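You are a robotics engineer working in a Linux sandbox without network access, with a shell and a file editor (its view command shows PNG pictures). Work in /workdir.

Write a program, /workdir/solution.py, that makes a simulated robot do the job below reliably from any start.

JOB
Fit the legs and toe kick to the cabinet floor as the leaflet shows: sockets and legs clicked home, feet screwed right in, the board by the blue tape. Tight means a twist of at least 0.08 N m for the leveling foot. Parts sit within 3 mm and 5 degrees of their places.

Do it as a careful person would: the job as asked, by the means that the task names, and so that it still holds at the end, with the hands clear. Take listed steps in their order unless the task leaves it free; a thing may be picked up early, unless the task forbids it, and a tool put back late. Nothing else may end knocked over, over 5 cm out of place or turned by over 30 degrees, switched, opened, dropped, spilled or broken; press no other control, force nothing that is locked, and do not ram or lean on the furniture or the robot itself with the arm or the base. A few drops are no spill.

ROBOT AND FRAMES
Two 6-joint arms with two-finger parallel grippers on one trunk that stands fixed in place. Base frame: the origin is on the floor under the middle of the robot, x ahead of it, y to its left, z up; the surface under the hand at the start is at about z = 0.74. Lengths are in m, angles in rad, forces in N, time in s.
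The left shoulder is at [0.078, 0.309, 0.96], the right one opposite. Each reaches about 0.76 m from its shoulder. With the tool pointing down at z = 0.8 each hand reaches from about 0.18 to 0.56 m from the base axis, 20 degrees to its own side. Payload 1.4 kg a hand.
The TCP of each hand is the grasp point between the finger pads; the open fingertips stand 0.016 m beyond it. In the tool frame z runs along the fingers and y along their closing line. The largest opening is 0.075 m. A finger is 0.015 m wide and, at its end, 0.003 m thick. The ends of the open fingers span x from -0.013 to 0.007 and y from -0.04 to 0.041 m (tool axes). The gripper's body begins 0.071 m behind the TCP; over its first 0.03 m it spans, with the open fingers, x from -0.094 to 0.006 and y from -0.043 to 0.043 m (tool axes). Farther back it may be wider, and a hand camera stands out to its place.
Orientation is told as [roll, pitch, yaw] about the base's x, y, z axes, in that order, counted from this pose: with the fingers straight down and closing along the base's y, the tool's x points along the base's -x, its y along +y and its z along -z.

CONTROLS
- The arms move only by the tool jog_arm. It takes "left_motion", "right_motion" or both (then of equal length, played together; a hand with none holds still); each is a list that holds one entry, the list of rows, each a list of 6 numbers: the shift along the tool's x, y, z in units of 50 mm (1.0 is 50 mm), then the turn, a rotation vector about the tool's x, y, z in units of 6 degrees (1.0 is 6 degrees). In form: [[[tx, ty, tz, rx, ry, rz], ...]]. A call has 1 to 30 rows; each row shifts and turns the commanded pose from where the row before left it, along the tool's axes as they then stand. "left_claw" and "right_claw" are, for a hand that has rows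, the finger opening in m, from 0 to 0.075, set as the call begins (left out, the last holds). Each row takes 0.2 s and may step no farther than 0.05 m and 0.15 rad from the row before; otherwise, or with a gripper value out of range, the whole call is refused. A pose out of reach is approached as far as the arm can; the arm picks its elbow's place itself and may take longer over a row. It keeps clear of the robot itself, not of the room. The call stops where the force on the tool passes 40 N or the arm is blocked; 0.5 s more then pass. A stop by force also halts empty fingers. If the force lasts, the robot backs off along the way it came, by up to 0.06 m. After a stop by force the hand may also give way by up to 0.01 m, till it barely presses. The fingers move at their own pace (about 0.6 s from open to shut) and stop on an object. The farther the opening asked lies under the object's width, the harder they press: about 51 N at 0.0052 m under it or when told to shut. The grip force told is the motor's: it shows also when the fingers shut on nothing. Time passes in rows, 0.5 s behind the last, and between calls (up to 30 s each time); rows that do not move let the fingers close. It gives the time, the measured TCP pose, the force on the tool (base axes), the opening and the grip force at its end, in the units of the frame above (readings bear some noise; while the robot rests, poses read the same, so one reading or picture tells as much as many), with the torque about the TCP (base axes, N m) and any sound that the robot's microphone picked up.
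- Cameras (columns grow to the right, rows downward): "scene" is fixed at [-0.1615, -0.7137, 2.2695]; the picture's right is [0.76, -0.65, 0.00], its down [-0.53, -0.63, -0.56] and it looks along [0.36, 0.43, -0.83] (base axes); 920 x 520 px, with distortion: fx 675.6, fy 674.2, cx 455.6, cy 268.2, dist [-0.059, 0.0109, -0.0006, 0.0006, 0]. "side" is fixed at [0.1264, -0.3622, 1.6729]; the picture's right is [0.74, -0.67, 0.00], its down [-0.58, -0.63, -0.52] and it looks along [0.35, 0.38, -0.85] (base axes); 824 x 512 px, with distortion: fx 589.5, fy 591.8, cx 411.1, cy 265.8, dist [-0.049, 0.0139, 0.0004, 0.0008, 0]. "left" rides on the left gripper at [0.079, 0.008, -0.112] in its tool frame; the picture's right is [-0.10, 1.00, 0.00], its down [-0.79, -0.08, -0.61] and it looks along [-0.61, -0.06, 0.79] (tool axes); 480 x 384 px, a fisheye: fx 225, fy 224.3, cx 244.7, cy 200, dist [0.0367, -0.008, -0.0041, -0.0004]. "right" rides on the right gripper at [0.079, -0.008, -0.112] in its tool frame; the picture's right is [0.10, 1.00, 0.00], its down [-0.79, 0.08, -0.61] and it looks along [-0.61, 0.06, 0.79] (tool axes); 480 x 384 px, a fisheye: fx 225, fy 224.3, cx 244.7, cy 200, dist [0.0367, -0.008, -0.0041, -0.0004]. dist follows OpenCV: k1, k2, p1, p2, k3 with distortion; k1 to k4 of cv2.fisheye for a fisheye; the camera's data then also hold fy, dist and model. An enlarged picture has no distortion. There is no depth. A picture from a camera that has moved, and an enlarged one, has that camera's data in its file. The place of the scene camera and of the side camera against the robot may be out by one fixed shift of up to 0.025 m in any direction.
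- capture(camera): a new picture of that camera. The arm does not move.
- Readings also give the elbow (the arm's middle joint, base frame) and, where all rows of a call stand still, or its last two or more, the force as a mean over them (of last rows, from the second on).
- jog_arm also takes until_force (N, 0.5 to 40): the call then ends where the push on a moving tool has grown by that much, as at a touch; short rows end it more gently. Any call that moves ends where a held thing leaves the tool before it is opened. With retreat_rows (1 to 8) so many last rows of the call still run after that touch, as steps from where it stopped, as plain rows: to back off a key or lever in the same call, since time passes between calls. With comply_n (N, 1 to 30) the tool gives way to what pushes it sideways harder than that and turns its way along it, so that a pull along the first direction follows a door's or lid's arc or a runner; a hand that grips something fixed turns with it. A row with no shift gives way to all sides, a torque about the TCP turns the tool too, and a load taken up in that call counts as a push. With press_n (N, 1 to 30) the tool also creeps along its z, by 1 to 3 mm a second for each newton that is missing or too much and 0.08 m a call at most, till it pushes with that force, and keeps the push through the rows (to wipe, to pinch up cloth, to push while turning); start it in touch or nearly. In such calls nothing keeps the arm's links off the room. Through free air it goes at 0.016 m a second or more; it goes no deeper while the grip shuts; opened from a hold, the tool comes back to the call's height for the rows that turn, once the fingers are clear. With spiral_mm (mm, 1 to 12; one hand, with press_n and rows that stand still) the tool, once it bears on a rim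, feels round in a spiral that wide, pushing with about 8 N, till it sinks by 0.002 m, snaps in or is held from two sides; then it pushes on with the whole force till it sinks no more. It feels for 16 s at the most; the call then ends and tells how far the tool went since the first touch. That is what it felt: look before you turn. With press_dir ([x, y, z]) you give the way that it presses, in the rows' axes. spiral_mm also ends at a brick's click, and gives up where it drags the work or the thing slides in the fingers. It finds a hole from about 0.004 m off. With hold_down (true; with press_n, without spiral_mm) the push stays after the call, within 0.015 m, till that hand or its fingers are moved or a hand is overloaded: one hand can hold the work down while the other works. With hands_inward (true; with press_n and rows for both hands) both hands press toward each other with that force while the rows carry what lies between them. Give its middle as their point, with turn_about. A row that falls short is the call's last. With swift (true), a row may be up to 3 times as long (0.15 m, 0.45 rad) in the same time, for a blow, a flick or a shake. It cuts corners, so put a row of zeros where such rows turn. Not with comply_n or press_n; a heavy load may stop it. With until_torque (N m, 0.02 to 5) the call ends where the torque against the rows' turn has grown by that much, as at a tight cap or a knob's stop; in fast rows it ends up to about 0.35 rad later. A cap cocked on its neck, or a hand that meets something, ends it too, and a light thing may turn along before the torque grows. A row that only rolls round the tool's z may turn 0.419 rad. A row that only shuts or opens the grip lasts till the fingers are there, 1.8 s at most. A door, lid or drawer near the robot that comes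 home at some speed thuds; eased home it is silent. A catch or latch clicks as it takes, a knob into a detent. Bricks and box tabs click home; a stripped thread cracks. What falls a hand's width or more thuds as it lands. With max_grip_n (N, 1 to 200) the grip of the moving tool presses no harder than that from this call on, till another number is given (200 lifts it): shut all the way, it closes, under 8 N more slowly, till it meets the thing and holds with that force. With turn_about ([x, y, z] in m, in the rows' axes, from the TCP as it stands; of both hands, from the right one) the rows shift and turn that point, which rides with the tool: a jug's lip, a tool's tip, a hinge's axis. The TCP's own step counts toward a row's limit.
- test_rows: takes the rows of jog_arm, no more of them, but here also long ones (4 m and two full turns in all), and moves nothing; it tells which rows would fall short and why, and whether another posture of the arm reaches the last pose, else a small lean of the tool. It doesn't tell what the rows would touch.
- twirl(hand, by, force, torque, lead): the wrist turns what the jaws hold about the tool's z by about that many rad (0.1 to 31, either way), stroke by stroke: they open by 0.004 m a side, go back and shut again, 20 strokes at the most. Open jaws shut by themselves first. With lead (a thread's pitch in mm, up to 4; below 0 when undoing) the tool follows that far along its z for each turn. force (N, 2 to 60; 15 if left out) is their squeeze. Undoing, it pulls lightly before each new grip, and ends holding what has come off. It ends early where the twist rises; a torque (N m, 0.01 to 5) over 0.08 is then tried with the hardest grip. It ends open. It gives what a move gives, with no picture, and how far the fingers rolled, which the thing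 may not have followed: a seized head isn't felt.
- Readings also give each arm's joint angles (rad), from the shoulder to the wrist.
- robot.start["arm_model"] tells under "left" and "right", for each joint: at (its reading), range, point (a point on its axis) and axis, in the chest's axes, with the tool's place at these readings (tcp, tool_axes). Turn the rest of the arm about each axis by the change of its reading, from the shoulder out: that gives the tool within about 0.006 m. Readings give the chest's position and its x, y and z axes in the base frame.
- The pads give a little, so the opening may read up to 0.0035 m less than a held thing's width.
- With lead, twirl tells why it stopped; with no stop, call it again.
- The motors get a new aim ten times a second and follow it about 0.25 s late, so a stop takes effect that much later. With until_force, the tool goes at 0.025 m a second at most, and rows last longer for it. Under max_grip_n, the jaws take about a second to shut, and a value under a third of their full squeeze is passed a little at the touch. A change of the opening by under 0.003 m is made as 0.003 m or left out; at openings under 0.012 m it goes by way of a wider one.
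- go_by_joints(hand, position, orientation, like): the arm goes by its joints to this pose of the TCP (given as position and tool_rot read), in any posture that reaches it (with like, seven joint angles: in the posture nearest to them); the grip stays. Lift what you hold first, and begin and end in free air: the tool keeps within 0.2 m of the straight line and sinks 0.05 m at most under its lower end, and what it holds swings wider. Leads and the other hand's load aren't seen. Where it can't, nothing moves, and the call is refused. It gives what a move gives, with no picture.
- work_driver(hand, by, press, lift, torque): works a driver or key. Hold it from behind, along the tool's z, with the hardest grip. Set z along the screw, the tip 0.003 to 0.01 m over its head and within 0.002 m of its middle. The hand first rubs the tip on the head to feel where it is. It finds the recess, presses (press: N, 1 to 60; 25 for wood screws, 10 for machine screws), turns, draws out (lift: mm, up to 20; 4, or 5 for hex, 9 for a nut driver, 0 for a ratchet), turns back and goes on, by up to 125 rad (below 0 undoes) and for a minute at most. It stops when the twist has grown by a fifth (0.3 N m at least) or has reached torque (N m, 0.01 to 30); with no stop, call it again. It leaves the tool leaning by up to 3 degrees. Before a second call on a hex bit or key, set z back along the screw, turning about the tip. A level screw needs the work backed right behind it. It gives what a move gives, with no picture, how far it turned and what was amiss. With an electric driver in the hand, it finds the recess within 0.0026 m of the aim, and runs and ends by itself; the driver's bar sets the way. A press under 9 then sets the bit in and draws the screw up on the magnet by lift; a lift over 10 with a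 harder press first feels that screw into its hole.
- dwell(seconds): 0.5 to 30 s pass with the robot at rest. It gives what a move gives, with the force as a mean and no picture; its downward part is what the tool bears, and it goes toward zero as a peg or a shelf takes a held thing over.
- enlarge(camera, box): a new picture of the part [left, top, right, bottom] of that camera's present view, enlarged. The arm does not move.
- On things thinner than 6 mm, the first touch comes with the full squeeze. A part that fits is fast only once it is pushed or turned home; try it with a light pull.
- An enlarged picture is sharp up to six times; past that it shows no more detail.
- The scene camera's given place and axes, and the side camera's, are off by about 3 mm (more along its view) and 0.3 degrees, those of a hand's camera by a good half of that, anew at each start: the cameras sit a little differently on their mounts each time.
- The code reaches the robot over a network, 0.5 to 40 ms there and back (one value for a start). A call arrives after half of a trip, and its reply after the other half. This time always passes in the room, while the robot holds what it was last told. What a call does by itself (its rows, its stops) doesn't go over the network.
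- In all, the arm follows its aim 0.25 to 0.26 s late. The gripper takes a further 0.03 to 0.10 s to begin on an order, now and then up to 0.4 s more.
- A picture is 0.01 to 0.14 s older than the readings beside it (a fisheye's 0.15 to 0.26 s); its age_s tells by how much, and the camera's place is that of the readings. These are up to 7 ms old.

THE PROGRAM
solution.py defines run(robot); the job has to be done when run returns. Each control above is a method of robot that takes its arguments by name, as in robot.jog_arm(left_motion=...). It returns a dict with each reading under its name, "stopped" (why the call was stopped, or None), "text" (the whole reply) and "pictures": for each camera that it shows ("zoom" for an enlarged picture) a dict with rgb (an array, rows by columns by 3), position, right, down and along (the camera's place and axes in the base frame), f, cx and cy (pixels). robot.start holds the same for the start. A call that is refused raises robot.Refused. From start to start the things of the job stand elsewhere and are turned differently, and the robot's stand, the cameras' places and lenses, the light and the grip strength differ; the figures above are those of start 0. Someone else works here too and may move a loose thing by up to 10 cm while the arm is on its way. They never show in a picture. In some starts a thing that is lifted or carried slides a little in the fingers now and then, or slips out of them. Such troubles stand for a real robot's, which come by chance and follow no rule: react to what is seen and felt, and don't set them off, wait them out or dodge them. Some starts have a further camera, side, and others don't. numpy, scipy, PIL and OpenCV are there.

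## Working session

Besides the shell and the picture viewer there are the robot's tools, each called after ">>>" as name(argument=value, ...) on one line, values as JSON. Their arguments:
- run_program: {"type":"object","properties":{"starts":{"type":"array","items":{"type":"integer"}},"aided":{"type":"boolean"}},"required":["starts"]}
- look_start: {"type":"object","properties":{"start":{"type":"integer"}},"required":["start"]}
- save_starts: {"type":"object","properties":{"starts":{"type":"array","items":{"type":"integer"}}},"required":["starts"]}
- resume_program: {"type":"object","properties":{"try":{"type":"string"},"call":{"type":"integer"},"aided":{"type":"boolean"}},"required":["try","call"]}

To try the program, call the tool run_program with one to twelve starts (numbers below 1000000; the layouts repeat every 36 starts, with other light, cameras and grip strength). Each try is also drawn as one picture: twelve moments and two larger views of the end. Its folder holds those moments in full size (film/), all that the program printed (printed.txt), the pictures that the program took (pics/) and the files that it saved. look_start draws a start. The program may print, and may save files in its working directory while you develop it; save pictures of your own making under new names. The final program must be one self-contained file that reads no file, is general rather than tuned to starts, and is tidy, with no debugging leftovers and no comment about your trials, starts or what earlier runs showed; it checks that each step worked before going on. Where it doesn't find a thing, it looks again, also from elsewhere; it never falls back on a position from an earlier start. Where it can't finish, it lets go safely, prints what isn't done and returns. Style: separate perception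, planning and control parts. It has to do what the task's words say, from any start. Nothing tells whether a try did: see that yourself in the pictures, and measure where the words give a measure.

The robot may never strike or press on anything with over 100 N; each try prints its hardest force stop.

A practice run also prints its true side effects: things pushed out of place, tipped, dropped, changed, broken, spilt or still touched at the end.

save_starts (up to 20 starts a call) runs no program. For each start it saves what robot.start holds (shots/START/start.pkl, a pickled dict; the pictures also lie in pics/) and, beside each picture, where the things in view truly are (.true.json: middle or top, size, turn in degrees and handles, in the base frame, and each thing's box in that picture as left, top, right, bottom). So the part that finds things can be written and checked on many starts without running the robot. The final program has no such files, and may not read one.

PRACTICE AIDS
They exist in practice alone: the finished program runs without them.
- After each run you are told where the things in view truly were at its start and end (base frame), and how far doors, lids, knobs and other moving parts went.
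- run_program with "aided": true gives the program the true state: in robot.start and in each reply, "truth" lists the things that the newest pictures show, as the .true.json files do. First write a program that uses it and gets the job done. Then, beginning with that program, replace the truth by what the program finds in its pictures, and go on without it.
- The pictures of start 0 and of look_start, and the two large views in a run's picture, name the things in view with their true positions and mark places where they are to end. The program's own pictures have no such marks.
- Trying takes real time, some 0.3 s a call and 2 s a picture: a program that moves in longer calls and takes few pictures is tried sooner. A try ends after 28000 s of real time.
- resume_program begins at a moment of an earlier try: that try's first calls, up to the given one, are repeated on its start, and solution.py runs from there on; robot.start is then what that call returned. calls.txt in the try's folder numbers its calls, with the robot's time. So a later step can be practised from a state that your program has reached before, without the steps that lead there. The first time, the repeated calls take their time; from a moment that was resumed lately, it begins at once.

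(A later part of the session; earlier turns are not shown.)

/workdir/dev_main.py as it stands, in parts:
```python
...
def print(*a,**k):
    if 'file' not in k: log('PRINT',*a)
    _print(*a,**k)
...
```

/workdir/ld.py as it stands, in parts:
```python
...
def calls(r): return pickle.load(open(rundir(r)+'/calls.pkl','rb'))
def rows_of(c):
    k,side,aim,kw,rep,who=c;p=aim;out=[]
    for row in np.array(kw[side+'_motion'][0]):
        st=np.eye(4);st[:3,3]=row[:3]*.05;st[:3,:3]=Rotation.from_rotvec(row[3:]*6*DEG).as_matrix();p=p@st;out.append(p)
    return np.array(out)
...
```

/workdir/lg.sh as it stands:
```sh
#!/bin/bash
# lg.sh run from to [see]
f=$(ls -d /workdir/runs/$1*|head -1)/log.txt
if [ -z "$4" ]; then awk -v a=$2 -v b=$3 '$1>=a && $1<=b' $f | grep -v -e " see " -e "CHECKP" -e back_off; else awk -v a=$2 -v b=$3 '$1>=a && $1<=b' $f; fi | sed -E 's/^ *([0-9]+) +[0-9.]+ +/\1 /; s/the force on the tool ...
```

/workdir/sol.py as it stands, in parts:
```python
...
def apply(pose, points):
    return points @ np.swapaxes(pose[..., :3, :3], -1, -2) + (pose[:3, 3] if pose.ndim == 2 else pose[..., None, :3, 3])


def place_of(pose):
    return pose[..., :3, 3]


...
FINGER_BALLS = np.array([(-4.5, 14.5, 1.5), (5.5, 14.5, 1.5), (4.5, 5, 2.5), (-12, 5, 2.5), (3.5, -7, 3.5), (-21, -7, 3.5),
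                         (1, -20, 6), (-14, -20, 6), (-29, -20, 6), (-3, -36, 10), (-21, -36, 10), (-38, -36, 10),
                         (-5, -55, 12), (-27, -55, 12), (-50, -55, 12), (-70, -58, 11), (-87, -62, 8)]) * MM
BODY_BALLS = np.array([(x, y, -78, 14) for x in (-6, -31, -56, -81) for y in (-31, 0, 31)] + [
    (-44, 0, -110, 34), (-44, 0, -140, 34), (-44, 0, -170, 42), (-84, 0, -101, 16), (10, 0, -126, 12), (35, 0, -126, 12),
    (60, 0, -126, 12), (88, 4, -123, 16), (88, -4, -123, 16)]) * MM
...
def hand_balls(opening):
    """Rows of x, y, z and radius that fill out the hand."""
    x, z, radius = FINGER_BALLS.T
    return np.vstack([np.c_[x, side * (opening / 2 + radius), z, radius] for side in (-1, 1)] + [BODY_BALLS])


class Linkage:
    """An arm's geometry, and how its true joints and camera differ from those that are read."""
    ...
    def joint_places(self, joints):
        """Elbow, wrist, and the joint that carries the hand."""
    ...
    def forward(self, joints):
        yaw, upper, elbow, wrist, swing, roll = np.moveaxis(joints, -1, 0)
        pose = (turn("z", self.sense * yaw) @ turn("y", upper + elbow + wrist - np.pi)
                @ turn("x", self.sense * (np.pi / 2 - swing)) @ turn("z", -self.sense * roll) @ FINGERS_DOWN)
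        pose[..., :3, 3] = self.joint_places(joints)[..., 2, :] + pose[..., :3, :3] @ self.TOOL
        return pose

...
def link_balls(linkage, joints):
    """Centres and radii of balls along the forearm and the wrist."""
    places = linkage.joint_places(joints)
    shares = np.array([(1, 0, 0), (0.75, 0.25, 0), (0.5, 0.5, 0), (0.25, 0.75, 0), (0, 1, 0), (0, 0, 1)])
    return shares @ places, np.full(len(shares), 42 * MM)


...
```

```bash
cd /workdir; cat > q1.py <<'E'
from ld import *
np.set_printoptions(precision=3,suppress=True,linewidth=200)
r,a,b=sys.argv[1],int(sys.argv[2]),int(sys.argv[3])
for c in calls(r):
    if a<=c[0]<=b:
        R=rows_of(c);k=c[4];s=c[1]
        print(c[0],s,c[5],len(R),'aim',place_of(R[-1]),'got',np.array(k[s+'_position']),'q',np.array(k[s+'_joint angles']),'el',np.array(k[s+'_elbow']),k['stopped'] and k['stopped'][:70],{x:y for x,y in k.items() if 'reach' in x or 'short' in x})
E
python q1.py 064_start225 1219 1250; python q1.py 064_start219 1205 1216
```

```text
1220 left go 5 aim [0.426 0.09  0.972] got [0.427 0.09  0.972] q [0.485 0.52  0.    1.189 1.168 1.522 0.134] el [0.194 0.23  1.189] None {}
1221 left travel 23 aim [0.412 0.225 0.799] got [0.413 0.227 0.8  ] q [ 0.483  0.431  0.     2.25   0.119  1.957 -1.14 ] el [0.175 0.239 1.2  ] None {}
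1223 left steer 6 aim [0.415 0.226 0.784] got [0.417 0.227 0.784] q [ 0.478  0.492  0.     2.241  0.072  1.955 -1.15 ] el [0.189 0.233 1.193] None {}
1225 left steer 6 aim [0.417 0.226 0.784] got [0.419 0.227 0.784] q [ 0.473  0.499  0.     2.229  0.08   1.951 -1.15 ] el [0.19  0.233 1.192] None {}
1226 right go 5 aim [ 0.399 -0.195  1.048] got [ 0.401 -0.195  1.048] q [ 0.112  0.148  0.     1.445  1.237  0.958 -0.918] el [ 0.119 -0.293  1.221] None {}
1227 right travel 23 aim [ 0.402 -0.082  0.801] got [ 0.401 -0.082  0.801] q [ 0.833  0.759  0.     1.656  0.651  2.082 -0.695] el [ 0.196 -0.151  1.152] None {}
1229 right steer 6 aim [ 0.406 -0.08   0.789] got [ 0.406 -0.08   0.79 ] q [ 0.829  0.794  0.     1.642  0.623  2.086 -0.698] el [ 0.201 -0.146  1.145] None {}
1231 right steer 6 aim [ 0.408 -0.081  0.789] got [ 0.408 -0.081  0.789] q [ 0.824  0.806  0.     1.627  0.634  2.086 -0.7  ] el [ 0.203 -0.145  1.143] None {}
1232 left g 6 aim [0.436 0.221 0.789] got [0.427 0.226 0.783] q [ 0.464  0.513  0.     2.213  0.061  1.943 -1.157] el [0.194 0.233 1.19 ] None {}
1233 left g 6 aim [0.431 0.22  0.777] got [0.426 0.225 0.775] q [ 0.464  0.538  0.     2.217  0.035  1.936 -1.161] el [0.199 0.23  1.187] None {}
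1234 left g 6 aim [0.436 0.221 0.782] got [0.427 0.223 0.776] q [ 0.468  0.536  0.     2.21   0.045  1.936 -1.157] el [0.198 0.23  1.187] None {}
1235 left g 6 aim [0.426 0.225 0.778] got [0.426 0.225 0.776] q [ 0.464  0.531  0.     2.222  0.033  1.937 -1.161] el [0.197 0.231 1.188] None {}
1236 left g 6 aim [0.418 0.226 0.776] got [0.421 0.227 0.775] q [ 0.468  0.529  0.     2.232  0.04   1.941 -1.161] el [0.197 0.231 1.188] None {}
1237 left g 6 aim [0.405 0.227 0.777] got [0.407 0.227 0.775] q [ 0.485  0.499  0.     2.281  0.033  1.943 -1.147] el [0.19  0.232 1.192] None {}
1238 left glide 6 aim [0.405 0.227 0.797] got [0.407 0.227 0.795] q [ 0.485  0.429  0.     2.274  0.105  1.941 -1.147] el [0.175 0.239 1.2  ] None {}
1239 right glide 6 aim [ 0.396 -0.08   0.802] got [ 0.396 -0.081  0.8  ] q [ 0.845  0.761  0.     1.66   0.658  2.086 -0.681] el [ 0.194 -0.149  1.151] None {}
1240 right travel 30 aim [ 0.21  -0.503  1.013] got [ 0.397 -0.08   0.81 ] q [ 0.845  0.742  0.     1.648  0.689  2.086 -0.682] el [ 0.192 -0.152  1.155] None {'right hand out of reach, approached as far as the arm can': 'row 2 (row 2: the arm would meet the other arm; short by 0.004 m and 0.0 rad)'}
1241 right travel 3 aim [ 0.192 -0.506  1.018] got [ 0.397 -0.08   0.81 ] q [ 0.845  0.742  0.     1.648  0.689  2.086 -0.682] el [ 0.192 -0.152  1.155] None {'right hand out of reach, approached as far as the arm can': 'row 1 (row 1: the arm would meet the other arm; short by 0.02 m and 0.122 rad)'}
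1242 left travel 16 aim [0.351 0.232 0.909] got [0.355 0.231 0.908] q [ 0.562 -0.026  0.     2.271  0.59   1.96  -1.073] el [0.071 0.293 1.224] None {}
1243 left travel 20 aim [0.423 0.092 0.972] got [0.382 0.15  0.973] q [ 0.525  0.222  0.     1.606  1.038  1.684 -0.297] el [0.128 0.261 1.218] stopped in row 15 (left hand): the arm was blocked (arm near the other {}
1244 left glide 1 aim [0.38  0.15  0.975] got [0.38  0.15  0.975] q [ 0.532  0.211  0.     1.613  1.042  1.696 -0.29 ] el [0.125 0.262 1.218] None {}
1245 left glide 1 aim [0.378 0.15  0.978] got [0.378 0.15  0.977] q [ 0.538  0.208  0.     1.611  1.049  1.707 -0.284] el [0.124 0.262 1.218] None {}
1246 right glide 30 aim [ 0.287 -0.309  0.923] got [ 0.351 -0.13   0.787] q [ 0.92   0.489  0.     2.443 -0.164  2.164 -1.319] el [ 0.147 -0.186  1.193] stopped in row 18 (right hand): the force on the tool passed its limit {}
1247 right glide 1 aim [ 0.351 -0.129  0.789] got [ 0.348 -0.131  0.785] q [ 0.922  0.485  0.     2.44  -0.14   2.155 -1.302] el [ 0.147 -0.186  1.194] None {}
1248 right glide 10 aim [ 0.351 -0.13   0.834] got [ 0.347 -0.133  0.829] q [ 0.92   0.312  0.     2.414  0.075  2.155 -1.304] el [ 0.121 -0.22   1.211] None {}
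1249 right travel 30 aim [ 0.254 -0.481  0.988] got [ 0.256 -0.483  0.989] q [-0.627 -0.077  0.     1.864  1.119  1.709 -0.239] el [ 0.06  -0.3    1.223] None {}
1250 right travel 7 aim [ 0.192 -0.506  1.018] got [ 0.192 -0.508  1.018] q [-0.983 -0.124  0.     1.775  1.267  1.611  0.012] el [ 0.053 -0.29   1.222] None {}
1206 left go 5 aim [0.427 0.081 0.973] got [0.421 0.084 0.973] q [0.527 0.473 0.    1.257 1.112 1.562 0.096] el [0.181 0.229 1.195] None {}
1207 left travel 17 aim [0.39  0.206 0.805] got [0.385 0.207 0.803] q [ 0.6    0.426  0.     2.25   0.206  2.046 -0.937] el [0.166 0.227 1.2  ] None {}
1209 left steer 6 aim [0.399 0.205 0.794] got [0.394 0.205 0.792] q [ 0.595  0.49   0.     2.211  0.185  2.054 -0.946] el [0.18  0.219 1.193] None {}
1211 left steer 6 aim [0.402 0.207 0.794] got [0.398 0.208 0.792] q [ 0.586  0.501  0.     2.203  0.182  2.059 -0.953] el [0.182 0.219 1.192] None {}
1212 right go 5 aim [ 0.44  -0.205  1.054] got [ 0.441 -0.204  1.05 ] q [ 0.059  0.326  0.     1.22   1.36   0.892 -1.187] el [ 0.164 -0.294  1.21 ] None {}
1213 right travel 25 aim [ 0.415 -0.087  0.801] got [ 0.372 -0.104  0.893] q [ 0.894  0.52   0.     1.719  0.869  2.246 -0.513] el [ 0.155 -0.182  1.189] None {'right hand out of reach, approached as far as the arm can': 'row 15 (row 15: the arm would meet the other arm; short by 0.012 m and 0.0 rad)'}
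1214 left glide 1 aim [0.403 0.205 0.792] got [0.398 0.208 0.791] q [ 0.586  0.501  0.     2.203  0.182  2.059 -0.953] el [0.182 0.219 1.192] None {}
1215 left glide 1 aim [0.403 0.205 0.792] got [0.397 0.207 0.791] q [ 0.588  0.501  0.     2.203  0.182  2.059 -0.951] el [0.182 0.219 1.192] None {}
1216 left glide 10 aim [0.403 0.205 0.837] got [0.397 0.207 0.791] q [ 0.588  0.501  0.     2.203  0.182  2.059 -0.951] el [0.182 0.219 1.192] None {'left hand out of reach, approached as far as the arm can': 'row 1 (row 1: the arm would meet the other arm; short by 0.005 m and 0.0 rad)'}
```

```bash
cd /workdir; cat > q2.py <<'E'
from ld import *
import glob,re
np.set_printoptions(precision=3,suppress=True,linewidth=200)
for d in sorted(glob.glob('runs/06[34]_start*')):
    r=d[5:]
    try: C=calls(r)
    except Exception: continue
    T={}
    for l in open(d+'/calls.txt'):
        pass
    for i,c in enumerate(C):
        k=c[4];s=c[1]
        m=[y for x,y in k.items() if 'reach' in x]
        if m or (k['stopped'] and 'block' in k['stopped']):
            R=rows_of(c)
            print(r[4:],c[0],s[0],c[5],len(R),'short%.0f'%(np.linalg.norm(place_of(R[-1])-k[s+'_position'])*1e3),(m[0] if m else k['stopped'])[:110])
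E
python q2.py | awk '{k=$1$3$4} {n[k]++} n[k]<=3' | cut -c1-170; sed -n 1238,1247p runs/064_start225/calls.txt
```

```text
start197 510 l travel 6 short14 row 4 (row 4: the arm would meet the robot's body; short by 0.012 m and 0.07 rad)
start197 1221 l bear 27 short13 row 4 (row 4: the arm would meet the robot's body; short by 0.003 m and 0.017 rad)
start197 1224 l bear 4 short18 row 2 (row 2: the arm would meet the robot's body; short by 0.005 m and 0.017 rad)
start197 1228 l bear 27 short11 row 10 (row 10: the arm would meet the robot's body; short by 0.005 m and 0.017 rad)
start198 464 l bear 5 short67 row 3 (row 3: the arm would meet the robot's body; short by 0.005 m and 0.017 rad)
start198 465 l bear 4 short84 row 1 (row 1: the arm would meet the robot's body; short by 0.009 m and 0.035 rad)
start198 466 l bear 3 short90 row 1 (row 1: the arm would meet the robot's body; short by 0.006 m and 0.035 rad)
start209 625 l travel 21 short9 row 18 (row 18: the arm would meet the robot's body; short by 0.005 m and 0.0 rad)
start209 627 l steer 8 short31 row 2 (row 2: the arm would meet the robot's body; short by 0.004 m and 0.0 rad)
start209 960 l travel 15 short26 row 12 (row 12: the arm would meet the robot's body; short by 0.009 m and 0.0 rad)
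start209 968 l travel 22 short19 row 19 (row 19: the arm would meet the robot's body; short by 0.009 m and 0.017 rad)
start209 987 l steer 10 short38 row 2 (row 2: the arm would meet the robot's body; short by 0.004 m and 0.017 rad)
start209 996 l steer 10 short46 row 1 (row 1: the arm would meet the robot's body; short by 0.005 m and 0.017 rad)
start209 1017 l glide 6 short18 row 4 (row 4: the arm is stretched; short by 0.008 m and 0.0 rad)
start219 1213 r travel 25 short103 row 15 (row 15: the arm would meet the other arm; short by 0.012 m and 0.0 rad)
start219 1216 l glide 10 short45 row 1 (row 1: the arm would meet the other arm; short by 0.005 m and 0.0 rad)
start219 1218 r glide 14 short83 row 12 (row 12: joint 4 at its end (1 is at the shoulder); short by 0.004 m and 0.0 rad)
start219 1246 r travel 24 short103 row 15 (row 15: the arm would meet the other arm; short by 0.02 m and 0.0 rad)
start219 1249 l glide 10 short46 row 1 (row 1: the arm would meet the other arm; short by 0.005 m and 0.0 rad)
start219 1251 r glide 13 short86 row 12 (row 12: joint 4 at its end (1 is at the shoulder); short by 0.008 m and 0.0 rad)
start219 1279 r travel 24 short102 row 15 (row 15: the arm would meet the other arm; short by 0.022 m and 0.0 rad)
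start219 1282 l glide 10 short42 row 1 (row 1: the arm would meet the other arm; short by 0.004 m and 0.0 rad)
start219 1284 r glide 13 short88 row 12 (row 12: joint 4 at its end (1 is at the shoulder); short by 0.006 m and 0.0 rad)
start219 1514 l travel 30 short399 row 1 (row 1: the arm would meet the other arm; short by 0.008 m and 0.0 rad)
start219 1515 l travel 4 short427 row 1 (row 1: the arm would meet the other arm; short by 0.015 m and 0.122 rad)
start223 1194 l travel 14 short5 row 12 (row 12: the arm would meet the robot's body; short by 0.006 m and 0.052 rad)
start223 1282 l travel 4 short19 row 1 (row 1: the arm would meet the robot's body; short by 0.013 m and 0.07 rad)
start224 400 r travel 26 short22 row 23 (row 23: the arm would meet the other arm; short by 0.005 m and 0.017 rad)
start225 1240 r travel 30 short505 row 2 (row 2: the arm would meet the other arm; short by 0.004 m and 0.0 rad)
start225 1241 r travel 3 short516 row 1 (row 1: the arm would meet the other arm; short by 0.02 m and 0.122 rad)
start225 1243 l travel 20 short71 stopped in row 15 (left hand): the arm was blocked (arm near the other arm); the commanded pose is now the mea
start226 1323 r travel 22 short9 row 20 (row 20: the arm would meet the other arm; short by 0.005 m and 0.0 rad)
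start226 1325 r steer 8 short29 row 1 (row 1: the arm would meet the other arm; short by 0.004 m and 0.0 rad)
start226 1327 r steer 8 short51 row 1 (row 1: the arm would meet the other arm; short by 0.005 m and 0.0 rad)
start226 1354 r travel 22 short12 row 20 (row 20: the arm would meet the other arm; short by 0.008 m and 0.0 rad)
start226 1356 r steer 9 short38 row 1 (row 1: the arm would meet the other arm; short by 0.004 m and 0.0 rad)
start226 1385 r travel 22 short12 row 20 (row 20: the arm would meet the other arm; short by 0.005 m and 0.0 rad)
start226 1454 l travel 20 short93 stopped in row 17 (left hand): the arm was blocked (arm near the other arm); the commanded pose is now the mea
start226 1703 l glide 1 short1 row 1 (row 1: the arm would meet the other arm; short by 0.004 m and 0.0 rad)
start226 1705 l glide 10 short44 row 1 (row 1: the arm would meet the other arm; short by 0.004 m and 0.0 rad)
start226 1803 l glide 1 short6 row 1 (row 1: the arm would meet the other arm; short by 0.006 m and 0.0 rad)
1238 1834.4 s jog_arm
1239 1836.1 s jog_arm
1240 1837.2 s jog_arm
1241 1838.0 s jog_arm
1242 1841.8 s jog_arm
1243 1845.2 s jog_arm
1244 1846.0 s jog_arm
1245 1846.8 s jog_arm
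1246 1850.9 s jog_arm
1247 1851.6 s jog_arm
```

```bash
cd /workdir; ./lg.sh 064_start226 1255 1460 | grep -v "go > \[" | cut -c1-130; grep -h -e gauge_left_board -e square_clips runs/064_start2{16,17,18,21,22,24,27}/log.txt | cut -c1-90
```

```text
1256 gauge_held_board > [-17.9 79.9 -2.7][16.8 -0.9 5.2] F[-2. -1. -4.]
1256 insert_board right
1260 post_watcher > [-1.1 -298.8 394.8]
1263 post_watcher > [-383.8 -36.9 326.4]
1265 gauge_held_board > [5.7 7.9 46.3][7.3 -0.8 0.4] F[1. 0. -3.]
1270 gauge_held_board > [2.0 8.9 52.3][7.9 -0.4 0.5] F[-2. -0. -3.]
1273 gauge_held_board > [1.9 0.5 32.6][-0.4 -0.5 -0.1] F[3. 1. -2.]
1276 gauge_held_board > [0.1 0.4 31.1][-0.0 0.2 -0.1] F[3. 1. -2.]
1277 go > 12.1/0N d 9.4 off[0.0 0.3 0.0][0.1 -0.1 0.1] F[-4. -1. -3.] T[-0.23 0.02 0.01]
1278 go > 32.1/0N d 29.8 off[0.1 1.0 0.0][0.1 0.0 0.1] F[1. 0. -2.] T[-0.19 0.03 0.03]
1279 go > 29.8/5N d 30.2 off[-0.1 1.1 0.0][-0.1 0.0 0.2] F[4. 1. 3.] T[-0.29 0.07 0.05]
1280 go > 30.2/8N d 30.5 off[0.3 0.1 0.0][-0.2 -0.2 0.0] F[4. 1. 6.] T[-0.37 0.1 0.12]
1281 go > 30.5/8N d 30.5 off[0.1 0.1 0.0][-0.1 -0.3 0.1] F[4. 1. 6.] T[-0.36 0.1 0.11]
1286 gauge_held_board > [-1.6 1.6 7.5][0.2 0.2 0.1] F[-5. -2. -3.]
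1292 gauge_left_board > [-1.4 2.9 -0.7][-4.3 -0.0 -0.1]
1292 regrip_board right
1294 grip > w 11.9
1295 grip > w 11.7
1298 gauge_held_board > [-1.1 -1.1 1.2][-0.2 -0.0 0.0] F[2. 0. -1.]
1304 gauge_left_board > [-0.3 3.5 -0.6][-4.4 -0.0 -0.0]
1310 post_watcher > [106.4 -290.0 394.3]
1313 post_watcher > [395.7 -1.1 329.3]
1315 gauge_left_board > [-0.2 3.1 -0.8][-3.7 0.0 -0.0]
1315 square_clips
1341 post_watcher > [106.8 -287.0 399.7]
1344 post_watcher > [396.7 -0.7 325.1]
1346 gauge_left_board > [-0.2 3.2 -0.7][-3.7 0.0 -0.0]
1346 square_clips
1372 post_watcher > [105.4 -282.2 402.9]
1375 post_watcher > [391.6 5.0 326.3]
1377 gauge_left_board > [-0.2 3.2 -1.0][-3.8 0.0 -0.0]
1377 square_clips
1403 post_watcher > [109.4 -283.7 398.1]
1406 post_watcher > [397.6 4.9 324.1]
1408 gauge_left_board > [-0.1 3.1 -1.1][-3.9 -0.0 0.0]
1408 PRINT Setback: the board leans in its clips.
1412 check_panel
1415 check_panel > [441.6 15.8 759.4]-96.5
1415 find_board
1419 post_watcher > [396.8 4.5 324.5]
1421 find_board > [-0.1 115.9 8.0][-3.9 -0.0 0.0]
1426 post_watcher > [112.8 -282.7 398.5]
1429 post_watcher > [396.1 3.7 321.8]
1431 gauge_left_board > [-0.1 3.1 -1.1][-3.8 -0.0 0.0]
1431 square_clips
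1454 ! 17 (left hand): the arm was blocked (arm near the other arm) | None 
1454 PRINT Setback: the left arm did not get through (stopped in row 17 (left hand): the arm was blocked (arm near the other arm);
1457 !force on the tool passed its limit at 4 | pop [[0.6, 0.3, 1.9]]
1459 ! | thud, thud [[0.1, 0.1, -2.0]]
1459 check_panel
1310 2030.3     gauge_left_board > [0.8 2.8 -0.7][-4.3 0.0 -0.0]
1321 2051.1     gauge_left_board > [0.6 2.9 -1.3][-3.9 -0.0 -0.0]
1321 2051.1 square_clips
1353 2115.3     gauge_left_board > [0.5 0.8 -0.5][-0.2 -0.0 0.1]
1261 1931.5     gauge_left_board > [0.3 5.6 -0.8][-8.3 0.0 -0.1]
1272 1952.6     gauge_left_board > [0.4 3.3 -1.2][-4.7 -0.1 -0.0]
1272 1952.6 square_clips
1304 2018.0     gauge_left_board > [0.6 0.9 -0.6][-0.5 -0.0 -0.1]
1150 1746.6     gauge_left_board > [0.1 5.7 -0.7][-8.0 0.0 -0.1]
1161 1767.8     gauge_left_board > [-0.2 3.6 -1.3][-5.3 -0.0 -0.0]
1161 1767.8 square_clips
1192 1826.5     gauge_left_board > [0.1 0.8 -0.3][-0.2 0.0 -0.1]
1393 2119.0     gauge_left_board > [4.4 6.6 -1.0][-9.5 0.1 -0.0]
1405 2137.3     gauge_left_board > [1.9 5.9 -0.3][-8.4 0.1 -0.0]
1417 2155.0     gauge_left_board > [2.0 4.7 -0.3][-6.4 0.1 -0.0]
1429 2172.5     gauge_left_board > [1.1 4.4 -0.3][-6.1 0.0 -0.0]
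1440 2195.1     gauge_left_board > [0.8 4.6 -1.6][-6.1 -0.0 -0.0]
1440 2195.1 square_clips
1472 2258.6     gauge_left_board > [1.0 1.4 -0.3][-0.5 -0.0 -0.0]
1191 1789.8     gauge_left_board > [2.1 4.8 -0.4][-6.6 0.1 -0.1]
1203 1806.9     gauge_left_board > [0.7 5.1 -0.2][-7.0 0.1 -0.1]
1214 1829.3     gauge_left_board > [-0.0 5.1 -1.6][-6.8 -0.0 0.0]
1214 1829.3 square_clips
1246 1894.8     gauge_left_board > [0.7 1.9 -0.4][-0.9 -0.0 0.1]
1318 2014.5     gauge_left_board > [-2.1 3.0 -0.1][-4.5 0.0 -0.1]
1330 2032.3     gauge_left_board > [-0.1 5.5 -0.7][-8.1 0.0 -0.0]
1341 2054.4     gauge_left_board > [0.2 2.8 -0.8][-4.0 0.0 -0.0]
1341 2054.4 square_clips
1373 2117.3     gauge_left_board > [-0.1 0.8 -0.3][-0.3 0.0 -0.1]
1201 1824.5     gauge_left_board > [-1.0 5.0 -0.2][-7.0 0.0 -0.1]
1212 1848.1     gauge_left_board > [-1.3 4.9 -1.5][-6.3 -0.0 -0.0]
1212 1848.1 square_clips
1245 1914.6     gauge_left_board > [-1.1 2.0 -0.7][-1.4 0.0 -0.1]
```

```bash
cd /workdir; grep -n "BODY_BALLS\|FINGER_BALLS\|def hand_balls" -A3 src/a_base.py | head -60; sed -n '/^class Linkage/,/def calibrate/p' src/a_base.py | head -130
```

```text
354:FINGER_BALLS = np.array([(-4.5, 14.5, 1.5), (5.5, 14.5, 1.5), (4.5, 5, 2.5), (-12, 5, 2.5), (3.5, -7, 3.5), (-21, -7, 3.5),
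355-                         (1, -20, 6), (-14, -20, 6), (-29, -20, 6), (-3, -36, 10), (-21, -36, 10), (-38, -36, 10),
356-                         (-5, -55, 12), (-27, -55, 12), (-50, -55, 12), (-70, -58, 11), (-87, -62, 8)]) * MM
357:BODY_BALLS = np.array([(x, y, -78, 14) for x in (-6, -31, -56, -81) for y in (-31, 0, 31)] + [
358-    (-44, 0, -110, 34), (-44, 0, -140, 34), (-44, 0, -170, 42), (-84, 0, -101, 16), (10, 0, -126, 12), (35, 0, -126, 12),
359-    (60, 0, -126, 12), (88, 4, -123, 16), (88, -4, -123, 16)]) * MM
360-HAND = Shape("hand", [HAND_BODY, Solid((-40, 9), (-18, 18), (-66, 16)), Solid((-85, 105), (-30, 30), (-170, -100))], spacing=99)
--
367:def hand_balls(opening):
368-    """Rows of x, y, z and radius that fill out the hand."""
369:    x, z, radius = FINGER_BALLS.T
370:    return np.vstack([np.c_[x, side * (opening / 2 + radius), z, radius] for side in (-1, 1)] + [BODY_BALLS])
371-
372-
373-class Linkage:
class Linkage:
    """An arm's geometry, and how its true joints and camera differ from those that are read."""

    SHOULDER_Z, SHOULDER_OUT, UPPER, LOWER, BEND, WRIST = 0.96, 0.02, 0.264, 0.25224, 0.24017, 0.0741
    TOOL = np.array([0.0439, 0.0, 0.1663])
    LOW = np.array([-2.583, -1.536, BEND + 0.12, -1.536, 0.035, -2.059])
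    HIGH = np.array([3.019, 2.059, 2.97, 1.536, 3.107, 2.059])
    FOLD = np.array([0, -0.49, 1, -0.51, 0, 0])  # bends the elbow so that the hand draws straight in
    # Radians by which each joint gives under a newton metre: in its motor, and in its link, where no reading shows it.
    MOTOR_GIVE = 1 / np.array([400, 350, 350, 13, 13, 13])
    MOST_GIVE = 0.33  # the robot takes a wrist that gives more than this for blocked
    LINK_GIVE = np.array([1, 1, 1, 0, 0, 0]) / 1000
    # Expected size of the errors: joint zeros, sag of two joints, a shift of the whole, the camera's mount.
    ERROR_SIZE = np.r_[np.array([0.7, 0.8, 0.8, 4, 3, 3.5, 0.6, 0.6]) * DEG, np.array([25, 15, 12, 1.7, 1.7, 1.7]) * MM, [0.17 * DEG] * 3]
    USUAL = np.array([0.3, 0.6, 1.75, 0.8, np.pi / 2, 0.3])  # in such a posture they nearly cancel at the fingers

    def __init__(self, side):
        self.sense = {"left": -1, "right": 1}[side]
        self.base = np.array([0.06, -0.3 * self.sense, self.SHOULDER_Z])
        self.errors = np.zeros(len(self.ERROR_SIZE))

    def joint_places(self, joints):
        """Elbow, wrist, and the joint that carries the hand."""
        yaw, upper, elbow, wrist = np.moveaxis(joints, -1, 0)[:4]
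        slope = np.stack([upper, upper + elbow - self.BEND, upper + elbow + wrist], -1)
        lengths = np.array([self.UPPER, self.LOWER, self.WRIST])
        out, up = self.SHOULDER_OUT + np.cumsum(lengths * np.sin(slope), -1), np.cumsum(lengths * np.cos(slope), -1)
        yaw = self.sense * yaw[..., None]
        return self.base + np.stack([out * np.cos(yaw), out * np.sin(yaw), up], -1)

    def forward(self, joints):
        yaw, upper, elbow, wrist, swing, roll = np.moveaxis(joints, -1, 0)
        pose = (turn("z", self.sense * yaw) @ turn("y", upper + elbow + wrist - np.pi)
                @ turn("x", self.sense * (np.pi / 2 - swing)) @ turn("z", -self.sense * roll) @ FINGERS_DOWN)
        pose[..., :3, 3] = self.joint_places(joints)[..., 2, :] + pose[..., :3, :3] @ self.TOOL
        return pose

    def backward(self, pose):
        """Joint angles for a tool pose; past its reach the elbow's angle goes below its range."""
        centre = place_of(pose) - pose[..., :3, :3] @ self.TOOL - self.base
        yaw = np.arctan2(centre[..., 1], centre[..., 0])
        local = turn("z", -yaw) @ pose @ FINGERS_DOWN
        slope = np.arctan2(local[..., 0, 2], local[..., 2, 2]) + np.pi
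        out = np.hypot(centre[..., 0], centre[..., 1]) - self.SHOULDER_OUT - self.WRIST * np.sin(slope)
        up = centre[..., 2] - self.WRIST * np.cos(slope)
        cosine = (out ** 2 + up ** 2 - self.UPPER ** 2 - self.LOWER ** 2) / (2 * self.UPPER * self.LOWER)
        bend = np.arccos(np.clip(cosine, -1, 1)) - np.maximum(cosine - 1, 0)
        upper = np.arctan2(out, up) - np.arctan2(self.LOWER * np.sin(bend), self.UPPER + self.LOWER * np.cos(bend))
        swing = np.pi / 2 + self.sense * np.arcsin(np.clip(local[..., 1, 2], -1, 1))
        roll = -self.sense * np.arctan2(local[..., 1, 0], local[..., 1, 1])
        return np.stack([self.sense * yaw, upper, bend + self.BEND, slope - upper - bend - self.BEND, swing, roll], -1)

    def jacobian(self, joints):
        """Columns of the tool's twist for a unit turn of each joint."""
        return twist_between(self.forward(joints), self.forward(joints + 1e-5 * np.eye(6))).T / 1e-5

    def within_reach(self, pose):
        """The pose, or else the nearest one that the joints' ranges allow."""
        joints = self.backward(pose)
        if self.slack(joints) > 0:
            return pose
        low = self.low(joints)
        fit = least_squares(lambda angles: twist_between(self.forward(angles), pose) * [1, 1, 1, 0.2, 0.2, 0.2],
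                            np.clip(joints, low + 0.01, self.HIGH - 0.01), bounds=(low, self.HIGH), max_nfev=20)
        return self.forward(fit.x)

    def torques(self, joints, push, point):
        """The joints' torques with which the hand pushes so at a point of its tool frame."""
        poses = self.true_pose(joints[..., None, :] + 1e-5 * np.eye(7, 6))
        places = place_of(poses) + np.einsum("...jab,...b->...ja", poses[..., :3, :3], point)
        return (places[..., :6, :] - places[..., 6:, :]) @ push / 1e-5

    def room(self, joints, senses):
        """How far each joint's aim may lead in that sense."""
        return np.minimum(np.where(senses > 0, self.HIGH - joints, joints - self.LOW) - 0.01, self.MOST_GIVE)

    def joint_error(self, joints):
        error = np.zeros(joints.shape) + self.errors[:6]
        forearm = np.sin(joints[..., 1] + joints[..., 2] - self.BEND)
        error[..., 1] += self.errors[6] * (np.sin(joints[..., 1]) + 0.6 * forearm)
        error[..., 2] += self.errors[7] * forearm
        return error

    def straightest(self, joints):
        """The elbow's bend at which the arm reaches farthest: the greater its errors that way, the sooner it falls short."""
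        outward = unit(self.joint_places(joints)[..., 1, :] - self.base)
        return np.sqrt(np.abs(outward @ self.errors[8:11]) / 0.135)[..., None]

    def true_pose(self, joints):
        """Where the tool is when the joints read so."""
        bend = joints[..., 2:3] - self.BEND
        fold = np.sqrt(bend ** 2 + self.straightest(joints) ** 4 / (bend ** 2 + 0.05)) - np.abs(bend)
        return shift(*self.errors[8:11]) @ self.forward(joints + self.joint_error(joints) + fold * self.FOLD)

    def read_joints(self, pose):
        """What the joints read when the tool is truly there."""
        joints = self.backward(shift(*-self.errors[8:11]) @ pose)
        joints = joints - self.joint_error(joints)
        folded = joints[..., 2:3] - self.BEND
        half = (np.maximum(folded, 0) ** 2 + 0.05) / 2
        bend = np.sqrt(np.maximum(half + np.sqrt(np.maximum(half ** 2 - self.straightest(joints) ** 4, 0)) - 0.05, 0))
        return joints + np.minimum(bend - folded, 0) * self.FOLD

    def camera_pose(self, joints, mount):
        return self.true_pose(joints) @ moved(mount, self.errors[11:])

    def low(self, joints):
        """The lower ends of the joints' useful ranges near that posture."""
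        return np.maximum(self.LOW, np.where(self.FOLD == 1, self.BEND + self.straightest(joints), -np.inf))

    def slack(self, joints):
        """How far the nearest joint is from the end of its range."""
        return np.minimum(joints - self.low(joints), self.HIGH - joints).min(-1)
```

```bash
cd /workdir; cat > q3.py <<'E'
from ld import *
import glob,re
np.set_printoptions(precision=0,suppress=True,linewidth=200)
LK={s:Linkage(s) for s in('left','right')}
def pts(s,q):
    L=LK[s];p=L.joint_places(q);T=L.forward(q);t=np.linspace(0,1,12)[:,None]
    hb=apply(T,np.array([-.044,0,-.06]));
    return dict(fore=p[0]+t*(p[1]-p[0]),wr=p[1]+t*(p[2]-p[1]),hand=p[2]+t*(hb-p[2]),cam=apply(T,np.array([[.079,0,-.112]])),fing=hb+t*(place_of(T)-hb))
def mygap(ql,qr):
    out=[]
    for (s,q),(o,p) in((('left',ql),('right',qr)),(('right',qr),('left',ql))):
        balls=hand_balls(0)[2*len(FINGER_BALLS)-1:];P=np.vstack([apply(LK[s].forward(q),balls[:,:3]),link_balls(LK[s],q)[0]]);R=np.r_[balls[:,3]+.004,[.042]*6]
        O=np.vstack([link_balls(LK[o],p)[0],apply(LK[o].forward(p),np.vstack([BODY_BALLS[[1,10,12,14,19],:3],np.zeros(3)]))])
        out.append((np.linalg.norm(P[:,None]-O,axis=-1).min(1)-R).min()-.05)
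    return np.array(out)*1e3
def table(ql,qr):
    A,B=pts('left',ql),pts('right',qr)
    return sorted((np.linalg.norm(A[a][:,None]-B[b],axis=-1).min()*1e3,a,b) for a in A for b in B)
def q6(k,s): q=np.array(k[s+'_joint angles']);return q[[0,1,3,4,5,6]]
EV=[];OK=[]
for d in sorted(glob.glob('runs/06[234]_start*')):
    r=d[5:]
    try: C=calls(r)
    except Exception: continue
    Q={}
    for i,c in enumerate(C):
        k=c[4];s=c[1];Q[s]=q6(k,s)
        if len(Q)<2: continue
        m=[y for x,y in k.items() if 'reach' in x]+[k['stopped'] or '']
        if 'other arm' in m[0]: EV.append((r,c[0],s,Q['left'].copy(),Q['right'].copy(),m[0][:20]))
        elif not('left_motion' in c[3] and 'right_motion' in c[3]): OK.append((r,c[0],s,Q['left'].copy(),Q['right'].copy()))
if __name__=='__main__':
  for r,n,s,ql,qr,m in EV: print(r[9:],n,s[0],mygap(ql,qr),' '.join('%.0f %s-%s'%x for x in table(ql,qr)[:4]),m[:7])
  print()
  L=sorted([(mygap(x[3],x[4]).min(),x) for x in OK[::2] if abs(x[3][0]+1)>.2 and abs(x[4][0]+1)>.2],key=lambda x:x[0]);seen=set()
  for g,(r,n,s,ql,qr) in L:
    if (r,n//40) in seen: continue
    seen.add((r,n//40));print(r[9:],n,s[0],mygap(ql,qr),' '.join('%.0f %s-%s'%x for x in table(ql,qr)[:4]))
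    if len(seen)>14: break
E
python q3.py | awk '{k=$1$3$4$5} {n[k]++} n[k]<=1'
```

```text
219 1213 r [26. 37.] 134 fore-hand 134 fore-wr 134 wr-hand 134 wr-wr row 15 
219 1216 l [26. 37.] 134 fore-hand 134 fore-wr 134 wr-hand 134 wr-wr row 1 (
219 1246 r [28. 38.] 135 fore-hand 135 fore-wr 135 wr-hand 135 wr-wr row 15 
219 1249 l [29. 40.] 137 fore-hand 137 fore-wr 137 wr-hand 137 wr-wr row 1 (
219 1279 r [27. 37.] 134 fore-hand 134 fore-wr 134 wr-hand 134 wr-wr row 15 
219 1282 l [27. 37.] 134 fore-hand 134 fore-wr 134 wr-hand 134 wr-wr row 1 (
219 1312 r [28. 39.] 136 fore-hand 136 fore-wr 136 wr-hand 136 wr-wr row 15 
219 1345 r [26. 38.] 135 fore-hand 135 fore-wr 135 wr-hand 135 wr-wr row 15 
219 1348 l [26. 38.] 135 fore-hand 135 fore-wr 135 wr-hand 135 wr-wr row 1 (
219 1378 r [28. 37.] 134 wr-hand 134 wr-wr 134 fore-hand 134 fore-wr row 15 
219 1381 l [28. 37.] 134 fore-hand 134 fore-wr 134 wr-hand 134 wr-wr row 1 (
219 1414 l [28. 38.] 135 fore-hand 135 fore-wr 135 wr-hand 135 wr-wr row 1 (
219 1444 r [27. 36.] 133 fore-hand 133 fore-wr 133 wr-hand 133 wr-wr row 15 
219 1447 l [27. 36.] 133 fore-hand 133 fore-wr 133 wr-hand 133 wr-wr row 1 (
219 1477 r [27. 38.] 135 fore-hand 135 fore-wr 135 wr-hand 135 wr-wr row 15 
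219 1480 l [27. 38.] 135 fore-hand 135 fore-wr 135 wr-hand 135 wr-wr row 1 (
219 1513 l [25. 36.] 133 fore-hand 133 fore-wr 133 wr-hand 133 wr-wr row 1 (
224 400 r [-11.  52.] 62 cam-fing 113 cam-hand 143 fore-fing 147 fore-hand row 23 
225 1240 r [38. 38.] 145 hand-hand 145 hand-wr 145 wr-hand 145 wr-wr row 2 (
225 1243 l [32. 38.] 132 fing-fore 132 fing-wr 132 hand-fore 132 hand-wr stopped
226 1323 r [29. 38.] 138 hand-hand 138 hand-wr 138 wr-hand 138 wr-wr row 20 
226 1327 r [28. 38.] 138 hand-hand 138 hand-wr 138 wr-hand 138 wr-wr row 1 (
226 1354 r [30. 41.] 141 wr-hand 141 wr-wr 141 hand-hand 141 hand-wr row 20 
226 1385 r [30. 39.] 139 hand-hand 139 hand-wr 139 wr-hand 139 wr-wr row 20 
226 1441 r [30. 37.] 139 hand-hand 139 hand-wr 139 wr-hand 139 wr-wr row 1 (
226 1443 r [29. 36.] 138 hand-hand 138 hand-wr 138 wr-hand 138 wr-wr row 1 (
226 1452 r [34. 44.] 143 wr-hand 143 wr-wr 143 hand-hand 143 hand-wr row 2 (
226 1454 l [71. 44.] 136 fing-wr 136 fing-fore 152 fing-hand 161 hand-fore stopped
226 1487 r [30. 40.] 139 hand-hand 139 hand-wr 139 wr-hand 139 wr-wr row 19 
226 1518 r [30. 43.] 141 wr-hand 141 wr-wr 141 hand-hand 141 hand-wr row 19 
226 1552 r [29. 42.] 140 wr-hand 140 wr-wr 140 hand-hand 140 hand-wr row 19 
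226 1617 r [30. 42.] 140 wr-hand 140 wr-wr 140 hand-hand 140 hand-wr row 19 
226 1648 r [28. 40.] 138 wr-hand 138 wr-wr 139 hand-hand 139 hand-wr row 20 
226 1703 l [30. 44.] 141 wr-hand 141 wr-wr 142 hand-hand 142 hand-wr row 1 (
226 1705 l [28. 42.] 140 wr-hand 140 wr-wr 140 hand-hand 140 hand-wr row 1 (
226 1771 r [31. 41.] 141 hand-hand 141 hand-wr 141 wr-hand 141 wr-wr row 20 
226 1802 r [30. 44.] 141 wr-hand 141 wr-wr 142 hand-hand 142 hand-wr row 19 
226 1805 l [29. 43.] 141 wr-hand 141 wr-wr 141 hand-hand 141 hand-wr row 2 (
226 1836 r [29. 43.] 140 wr-hand 140 wr-wr 141 hand-hand 141 hand-wr row 19 
226 1839 l [31. 44.] 142 wr-hand 142 wr-wr 142 hand-hand 142 hand-wr row 2 (
226 1870 r [29. 41.] 139 wr-hand 139 wr-wr 140 hand-hand 140 hand-wr row 19 
226 1871 l [29. 42.] 139 wr-hand 139 wr-wr 140 hand-hand 140 hand-wr row 1 (

187 625 l [-12.  52.] 70 cam-fing 119 cam-hand 177 hand-fing 178 wr-fing
187 594 r [-12.  52.] 71 cam-fing 119 cam-hand 177 hand-fing 178 wr-fing
187 663 l [-7. 32.] 72 cam-fing 103 cam-hand 182 fing-fing 185 hand-fing
224 898 l [ 1. 43.] 81 cam-fing 115 cam-hand 195 hand-fing 195 wr-fing
224 819 r [ 1. 43.] 82 cam-fing 115 cam-hand 196 hand-fing 196 wr-fing
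218 635 r [34. 13.] 126 fing-hand 126 hand-hand 127 fing-wr 127 hand-wr
225 576 l [37. 15.] 125 fing-hand 130 fing-wr 131 hand-wr 132 hand-hand
225 637 r [38. 15.] 125 fing-hand 130 fing-wr 131 hand-wr 132 fing-fing
218 577 r [35. 16.] 127 fing-wr 127 hand-wr 128 fing-hand 129 hand-hand
225 643 r [39. 17.] 127 fing-hand 132 fing-wr 133 hand-wr 134 hand-hand
219 606 l [44. 18.] 127 fing-hand 133 fing-fing 134 fing-wr 135 hand-wr
218 559 r [34. 18.] 128 fing-wr 128 hand-wr 128 fing-hand 129 hand-hand
219 649 r [43. 18.] 128 fing-hand 133 fing-wr 135 hand-wr 135 fing-fing
216 895 l [24. 50.] 104 cam-fing 129 cam-hand 212 fing-fing 215 hand-fing
```

```bash
cd /workdir; ./lg.sh 064_start220 225 520 1 | grep -v -e "cabinet floor" -e "see.*panel" -e "go >" -e CHECKP -e back_off | cut -c1-130 | head -110
```

```text
225 gauge > [2.3 1.7 30.6][0.0 -0.0 0.0] rl0.0
228 gauge > [0.6 0.4 20.5][0.0 0.0 -0.0] rl0.0
230 !force 
234 ! | snap [[0.4, 0.1, 24.1]]
234 leave left right plain 0.0620 0.0000 0.0035 True
234 let_go left 0.0620
240 see #154 socket m0.94 d0.94 v1.00 [0.2 -0.2 -0.8][-0.1 -0.1 0.0]
240 height_of_fitted > h -0.8
240 take left socket@[530.0 438.6 761.7]/0 c0.5 lean10 al10 final
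242 see #155 socket m0.96 d0.96 v1.00 [-0.4 -1.1 1.3][-0.0 -0.1 -0.0]
244 see #156 socket m0.94 d0.94 v1.00 [0.2 -1.7 0.2][-0.1 -0.1 -0.1]
246 see #157 socket m0.95 d0.95 v1.00 [-0.0 0.5 0.5][0.1 -0.1 0.0]
248 see #158 socket m0.93 d0.93 v1.00 [-0.1 -0.2 -0.4][0.0 0.0 -0.0]
248 close_in > [1.1 0.1 1.7][-0.1 -0.0 -0.2]
249 grip > w 39.8
251 see #159 socket m0.96 d0.96 v0.74 [0.0 -0.1 -0.2][0.1 -0.1 0.0]
251 seat 0.0 True [0.0 -0.1 0.2][-0.0 -0.1 0.0] 
251 insert left left plain 0.5000
255 gauge > [-1.9 -2.3 28.0][-0.4 0.5 0.0] rl0.0
258 gauge > [1.2 -0.9 21.7][-0.4 0.1 0.0] rl0.0
261 gauge > [0.4 -0.9 17.2][-0.3 0.1 0.0] rl0.0
264 gauge > [0.0 0.5 17.7][-0.2 0.1 0.0] rl0.0
266 !force 
271 ! | snap [[1.6, -0.6, 14.3]]
271 leave left left plain 0.0620 0.0000 0.0035 True
271 let_go left 0.0620
277 see #170 socket m0.94 d0.92 v1.00 [0.1 0.9 -0.3][-0.3 -0.3 0.0]
277 height_of_fitted > h -0.3
277 take left clip@[399.2 634.1 769.0]/51 c3.3 lean11 al50 final
279 see #171 clip m0.13 d0.07 v1.00 [7.6 1.5 2.9][0.1 -0.2 -0.5]
279 see #171 clip m0.73 d0.62 v0.99 [0.3 -10.0 -0.2][-9.6 1.0 -4.8]
279 see #171 clip m0.77 d0.69 v0.95 [0.8 0.9 1.0][1.9 0.9 1.5]
279 see #171 clip m0.66 d0.53 v1.00 [0.2 -0.0 0.1][0.3 0.4 -0.5]
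279 see #171 clip m0.71 d0.68 v1.00 [0.0 -0.0 0.0][0.9 0.0 -1.4]
279 see #171 clip m0.67 d0.55 v1.00 [0.4 0.9 0.9][-2.4 0.3 -3.0]
279 see #171 clip m0.71 d0.66 v1.00 [0.7 -0.0 0.5][-0.6 1.0 1.0]
279 see #171 clip m0.72 d0.68 v1.00 [4.7 -0.0 3.2][4.4 9.9 -6.4]
279 see #171 clip m0.65 d0.54 v1.00 [-1.6 0.0 -1.1][4.1 -5.6 -6.0]
279 see #171 clip m0.65 d0.48 v1.00 [-1.6 0.0 -1.1][0.2 -4.2 -0.3]
279 see #171 clip m0.65 d0.52 v1.00 [1.2 0.2 0.8][-2.4 -2.4 2.5]
279 see #171 clip m0.11 d0.11 v1.00 [-4.2 5.1 -1.4][-3.8 2.9 11.3]
279 see #171 clip m0.66 d0.46 v0.94 [2.3 -0.1 1.6][-0.0 -3.8 0.5]
279 PRINT Setback: a clip lies otherwise than it seemed.
283 check_panel
286 check_panel > [378.4 172.8 758.1]-96.2
286 take right clip@[589.4 -216.6 753.0]/1 c7.2 lean19 al20 final
289 see #173 clip m0.82 d0.81 v1.00 [-0.9 3.0 -2.1][-0.0 0.1 0.2]
291 see #174 clip m0.95 d0.87 v1.00 [-0.3 1.5 0.4][-0.0 -0.0 0.1]
291 close_in > [1.0 -0.8 -0.5][-0.1 0.1 -0.1]
292 grip > w 50.0
294 see #175 clip m0.94 d0.83 v0.66 [0.9 0.2 0.1][-0.2 0.1 0.9]
294 seat 0.0 True [-0.8 -0.1 0.0][-0.2 0.3 -0.8] 
294 insert right right tape-side 1.2000
296 see #176 clip m0.82 d0.82 v0.49 [-0.4 -0.2 0.1][-0.2 -0.1 0.1]
296 see #176 clip m0.82 d0.82 v0.49 [-0.5 -0.1 0.1][-0.3 0.0 0.0]
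298 see #178 socket m0.94 d0.84 v0.87 [0.5 -0.0 0.0][0.1 -0.1 0.0]
298 gauge > [4.3 -2.6 45.7][0.6 0.1 -2.7] rl0.1
301 see #180 socket m0.94 d0.83 v0.74 [0.5 -0.1 0.0][0.0 -0.1 0.0]
301 gauge > [0.7 -1.0 32.7][0.2 -0.2 -1.1] rl0.1
304 see #182 socket m0.96 d0.90 v0.62 [0.4 -0.1 0.0][0.1 0.1 -0.0]
304 gauge > [0.9 -0.7 26.7][-0.5 -0.1 0.1] rl0.1
307 see #184 socket m0.96 d0.86 v0.65 [0.6 -0.0 0.0][0.1 0.1 -0.0]
307 gauge > [0.6 0.2 31.4][-0.4 -0.2 0.3] rl0.2
311 leave right right tape-side 0.0710 0.0000 0.0035 False
311 let_go right 0.0710
317 see #186 clip m0.87 d0.80 v0.78 [0.4 0.7 0.6][-0.1 0.1 3.5]
317 height_of_fitted > h 0.6
317 take left clip@[440.3 660.6 791.1]/54 c9.6 lean34 al55 final
320 see #187 clip m0.17 d0.15 v0.72 [13.0 -2.2 3.9][0.1 -0.3 -3.4]
320 see #187 clip m0.71 d0.65 v1.00 [0.6 -0.0 0.4][0.7 1.8 -1.2]
320 see #187 clip m0.47 d0.41 v1.00 [0.4 -0.1 -0.0][-2.3 -0.7 -0.6]
320 see #187 clip m0.44 d0.44 v1.00 [-0.6 4.9 4.6][-3.1 8.6 -8.3]
320 see #187 clip m0.28 d0.28 v0.89 [-1.3 0.7 -0.8][-0.9 -11.7 4.0]
320 see #187 clip m0.77 d0.73 v0.97 [0.4 1.5 1.8][-0.2 -0.6 1.8]
320 see #187 clip m0.38 d0.35 v0.90 [-2.1 -1.0 -3.4][7.3 -19.8 11.2]
320 see #187 clip m0.25 d0.25 v0.93 [2.5 -2.8 -0.5][1.3 2.8 -1.7]
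320 see #187 clip m0.64 d0.48 v1.00 [-0.1 0.0 -0.0][0.3 -0.4 -0.4]
320 see #187 clip m0.41 d0.32 v0.94 [-7.3 3.4 -2.0][2.2 1.0 -10.9]
320 see #187 clip m0.32 d0.31 v0.94 [8.2 -2.3 4.3][6.9 5.3 -13.7]
320 see #187 clip m0.46 d0.42 v0.86 [0.1 -0.7 -0.4][1.4 4.5 -1.8]
320 see #187 clip m0.61 d0.54 v1.00 [3.7 2.7 7.0][-14.1 -3.2 -7.7]
320 PRINT Setback: a clip lies otherwise than it seemed.
324 check_panel
327 check_panel > [377.9 172.1 758.0]-96.3
327 take left clip@[482.8 682.4 797.5]/56 c14.0 lean26 al80 stage[313.6 109.8 806.5]
329 see #189 clip m0.59 d0.55 v1.00 [-17.1 -0.9 -6.9][-0.1 0.1 -0.9]
329 see #189 clip m0.68 d0.63 v1.00 [1.6 0.7 0.7][-3.7 4.4 2.0]
329 see #189 clip m0.39 d0.31 v1.00 [-2.2 0.4 -1.1][-2.3 -4.4 2.2]
329 see #189 clip m0.75 d0.67 v1.00 [-0.9 0.9 -0.6][0.8 -0.6 1.7]
329 see #189 clip m0.70 d0.65 v1.00 [-1.3 -7.2 0.1][9.1 -2.2 1.6]
329 see #189 clip m0.47 d0.37 v1.00 [1.2 0.2 0.9][0.0 1.4 -3.0]
329 see #189 clip m0.45 d0.32 v0.96 [-2.6 0.8 -3.3][1.2 -2.8 5.8]
329 see #189 clip m0.42 d0.41 v0.99 [-2.0 1.6 -0.7][-3.7 -0.2 6.7]
329 see #189 clip m0.36 d0.30 v1.00 [2.0 0.6 0.7][-1.3 -2.2 7.8]
329 see #189 clip m0.60 d0.50 v1.00 [1.1 0.0 0.8][-1.5 1.8 0.8]
329 see #189 clip m0.54 d0.45 v1.00 [2.5 -2.6 1.8][-10.8 2.3 3.6]
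329 see #189 clip m0.51 d0.51 v1.00 [-4.3 1.0 -2.5][2.7 15.9 -3.9]
329 see #189 clip m0.66 d0.63 v1.00 [-3.7 0.8 -2.6][4.9 -6.0 -5.2]
329 PRINT Setback: a clip lies otherwise than it seemed.
333 check_panel
336 check_panel > [378.2 172.7 757.8]-96.2
336 take left clip@[473.7 662.4 777.9]/55 c14.8 lean36 al90 stage[347.5 250.2 806.5]
338 see #191 clip m0.20 d0.20 v1.00 [5.8 9.1 3.0][0.1 -0.2 -2.1]
338 see #191 clip m0.74 d0.70 v1.00 [-0.0 -0.1 -0.0][0.3 0.4 0.2]
338 see #191 clip m0.71 d0.68 v1.00 [-0.9 -0.4 -0.8][0.3 1.6 -0.8]
338 see #191 clip m0.65 d0.54 v1.00 [-0.4 1.4 0.1][-7.0 0.5 -4.9]
338 see #191 clip m0.69 d0.55 v1.00 [-0.9 0.7 -0.7][-0.8 -3.2 2.1]
338 see #191 clip m0.72 d0.70 v1.00 [-2.3 -2.5 -1.6][7.0 -2.5 -0.6]
338 see #191 clip m0.53 d0.45 v1.00 [-0.3 -0.1 0.0][-1.7 -0.5 -1.7]
338 see #191 clip m0.47 d0.44 v1.00 [-1.1 3.8 -1.5][-2.5 -5.1 -1.0]
```

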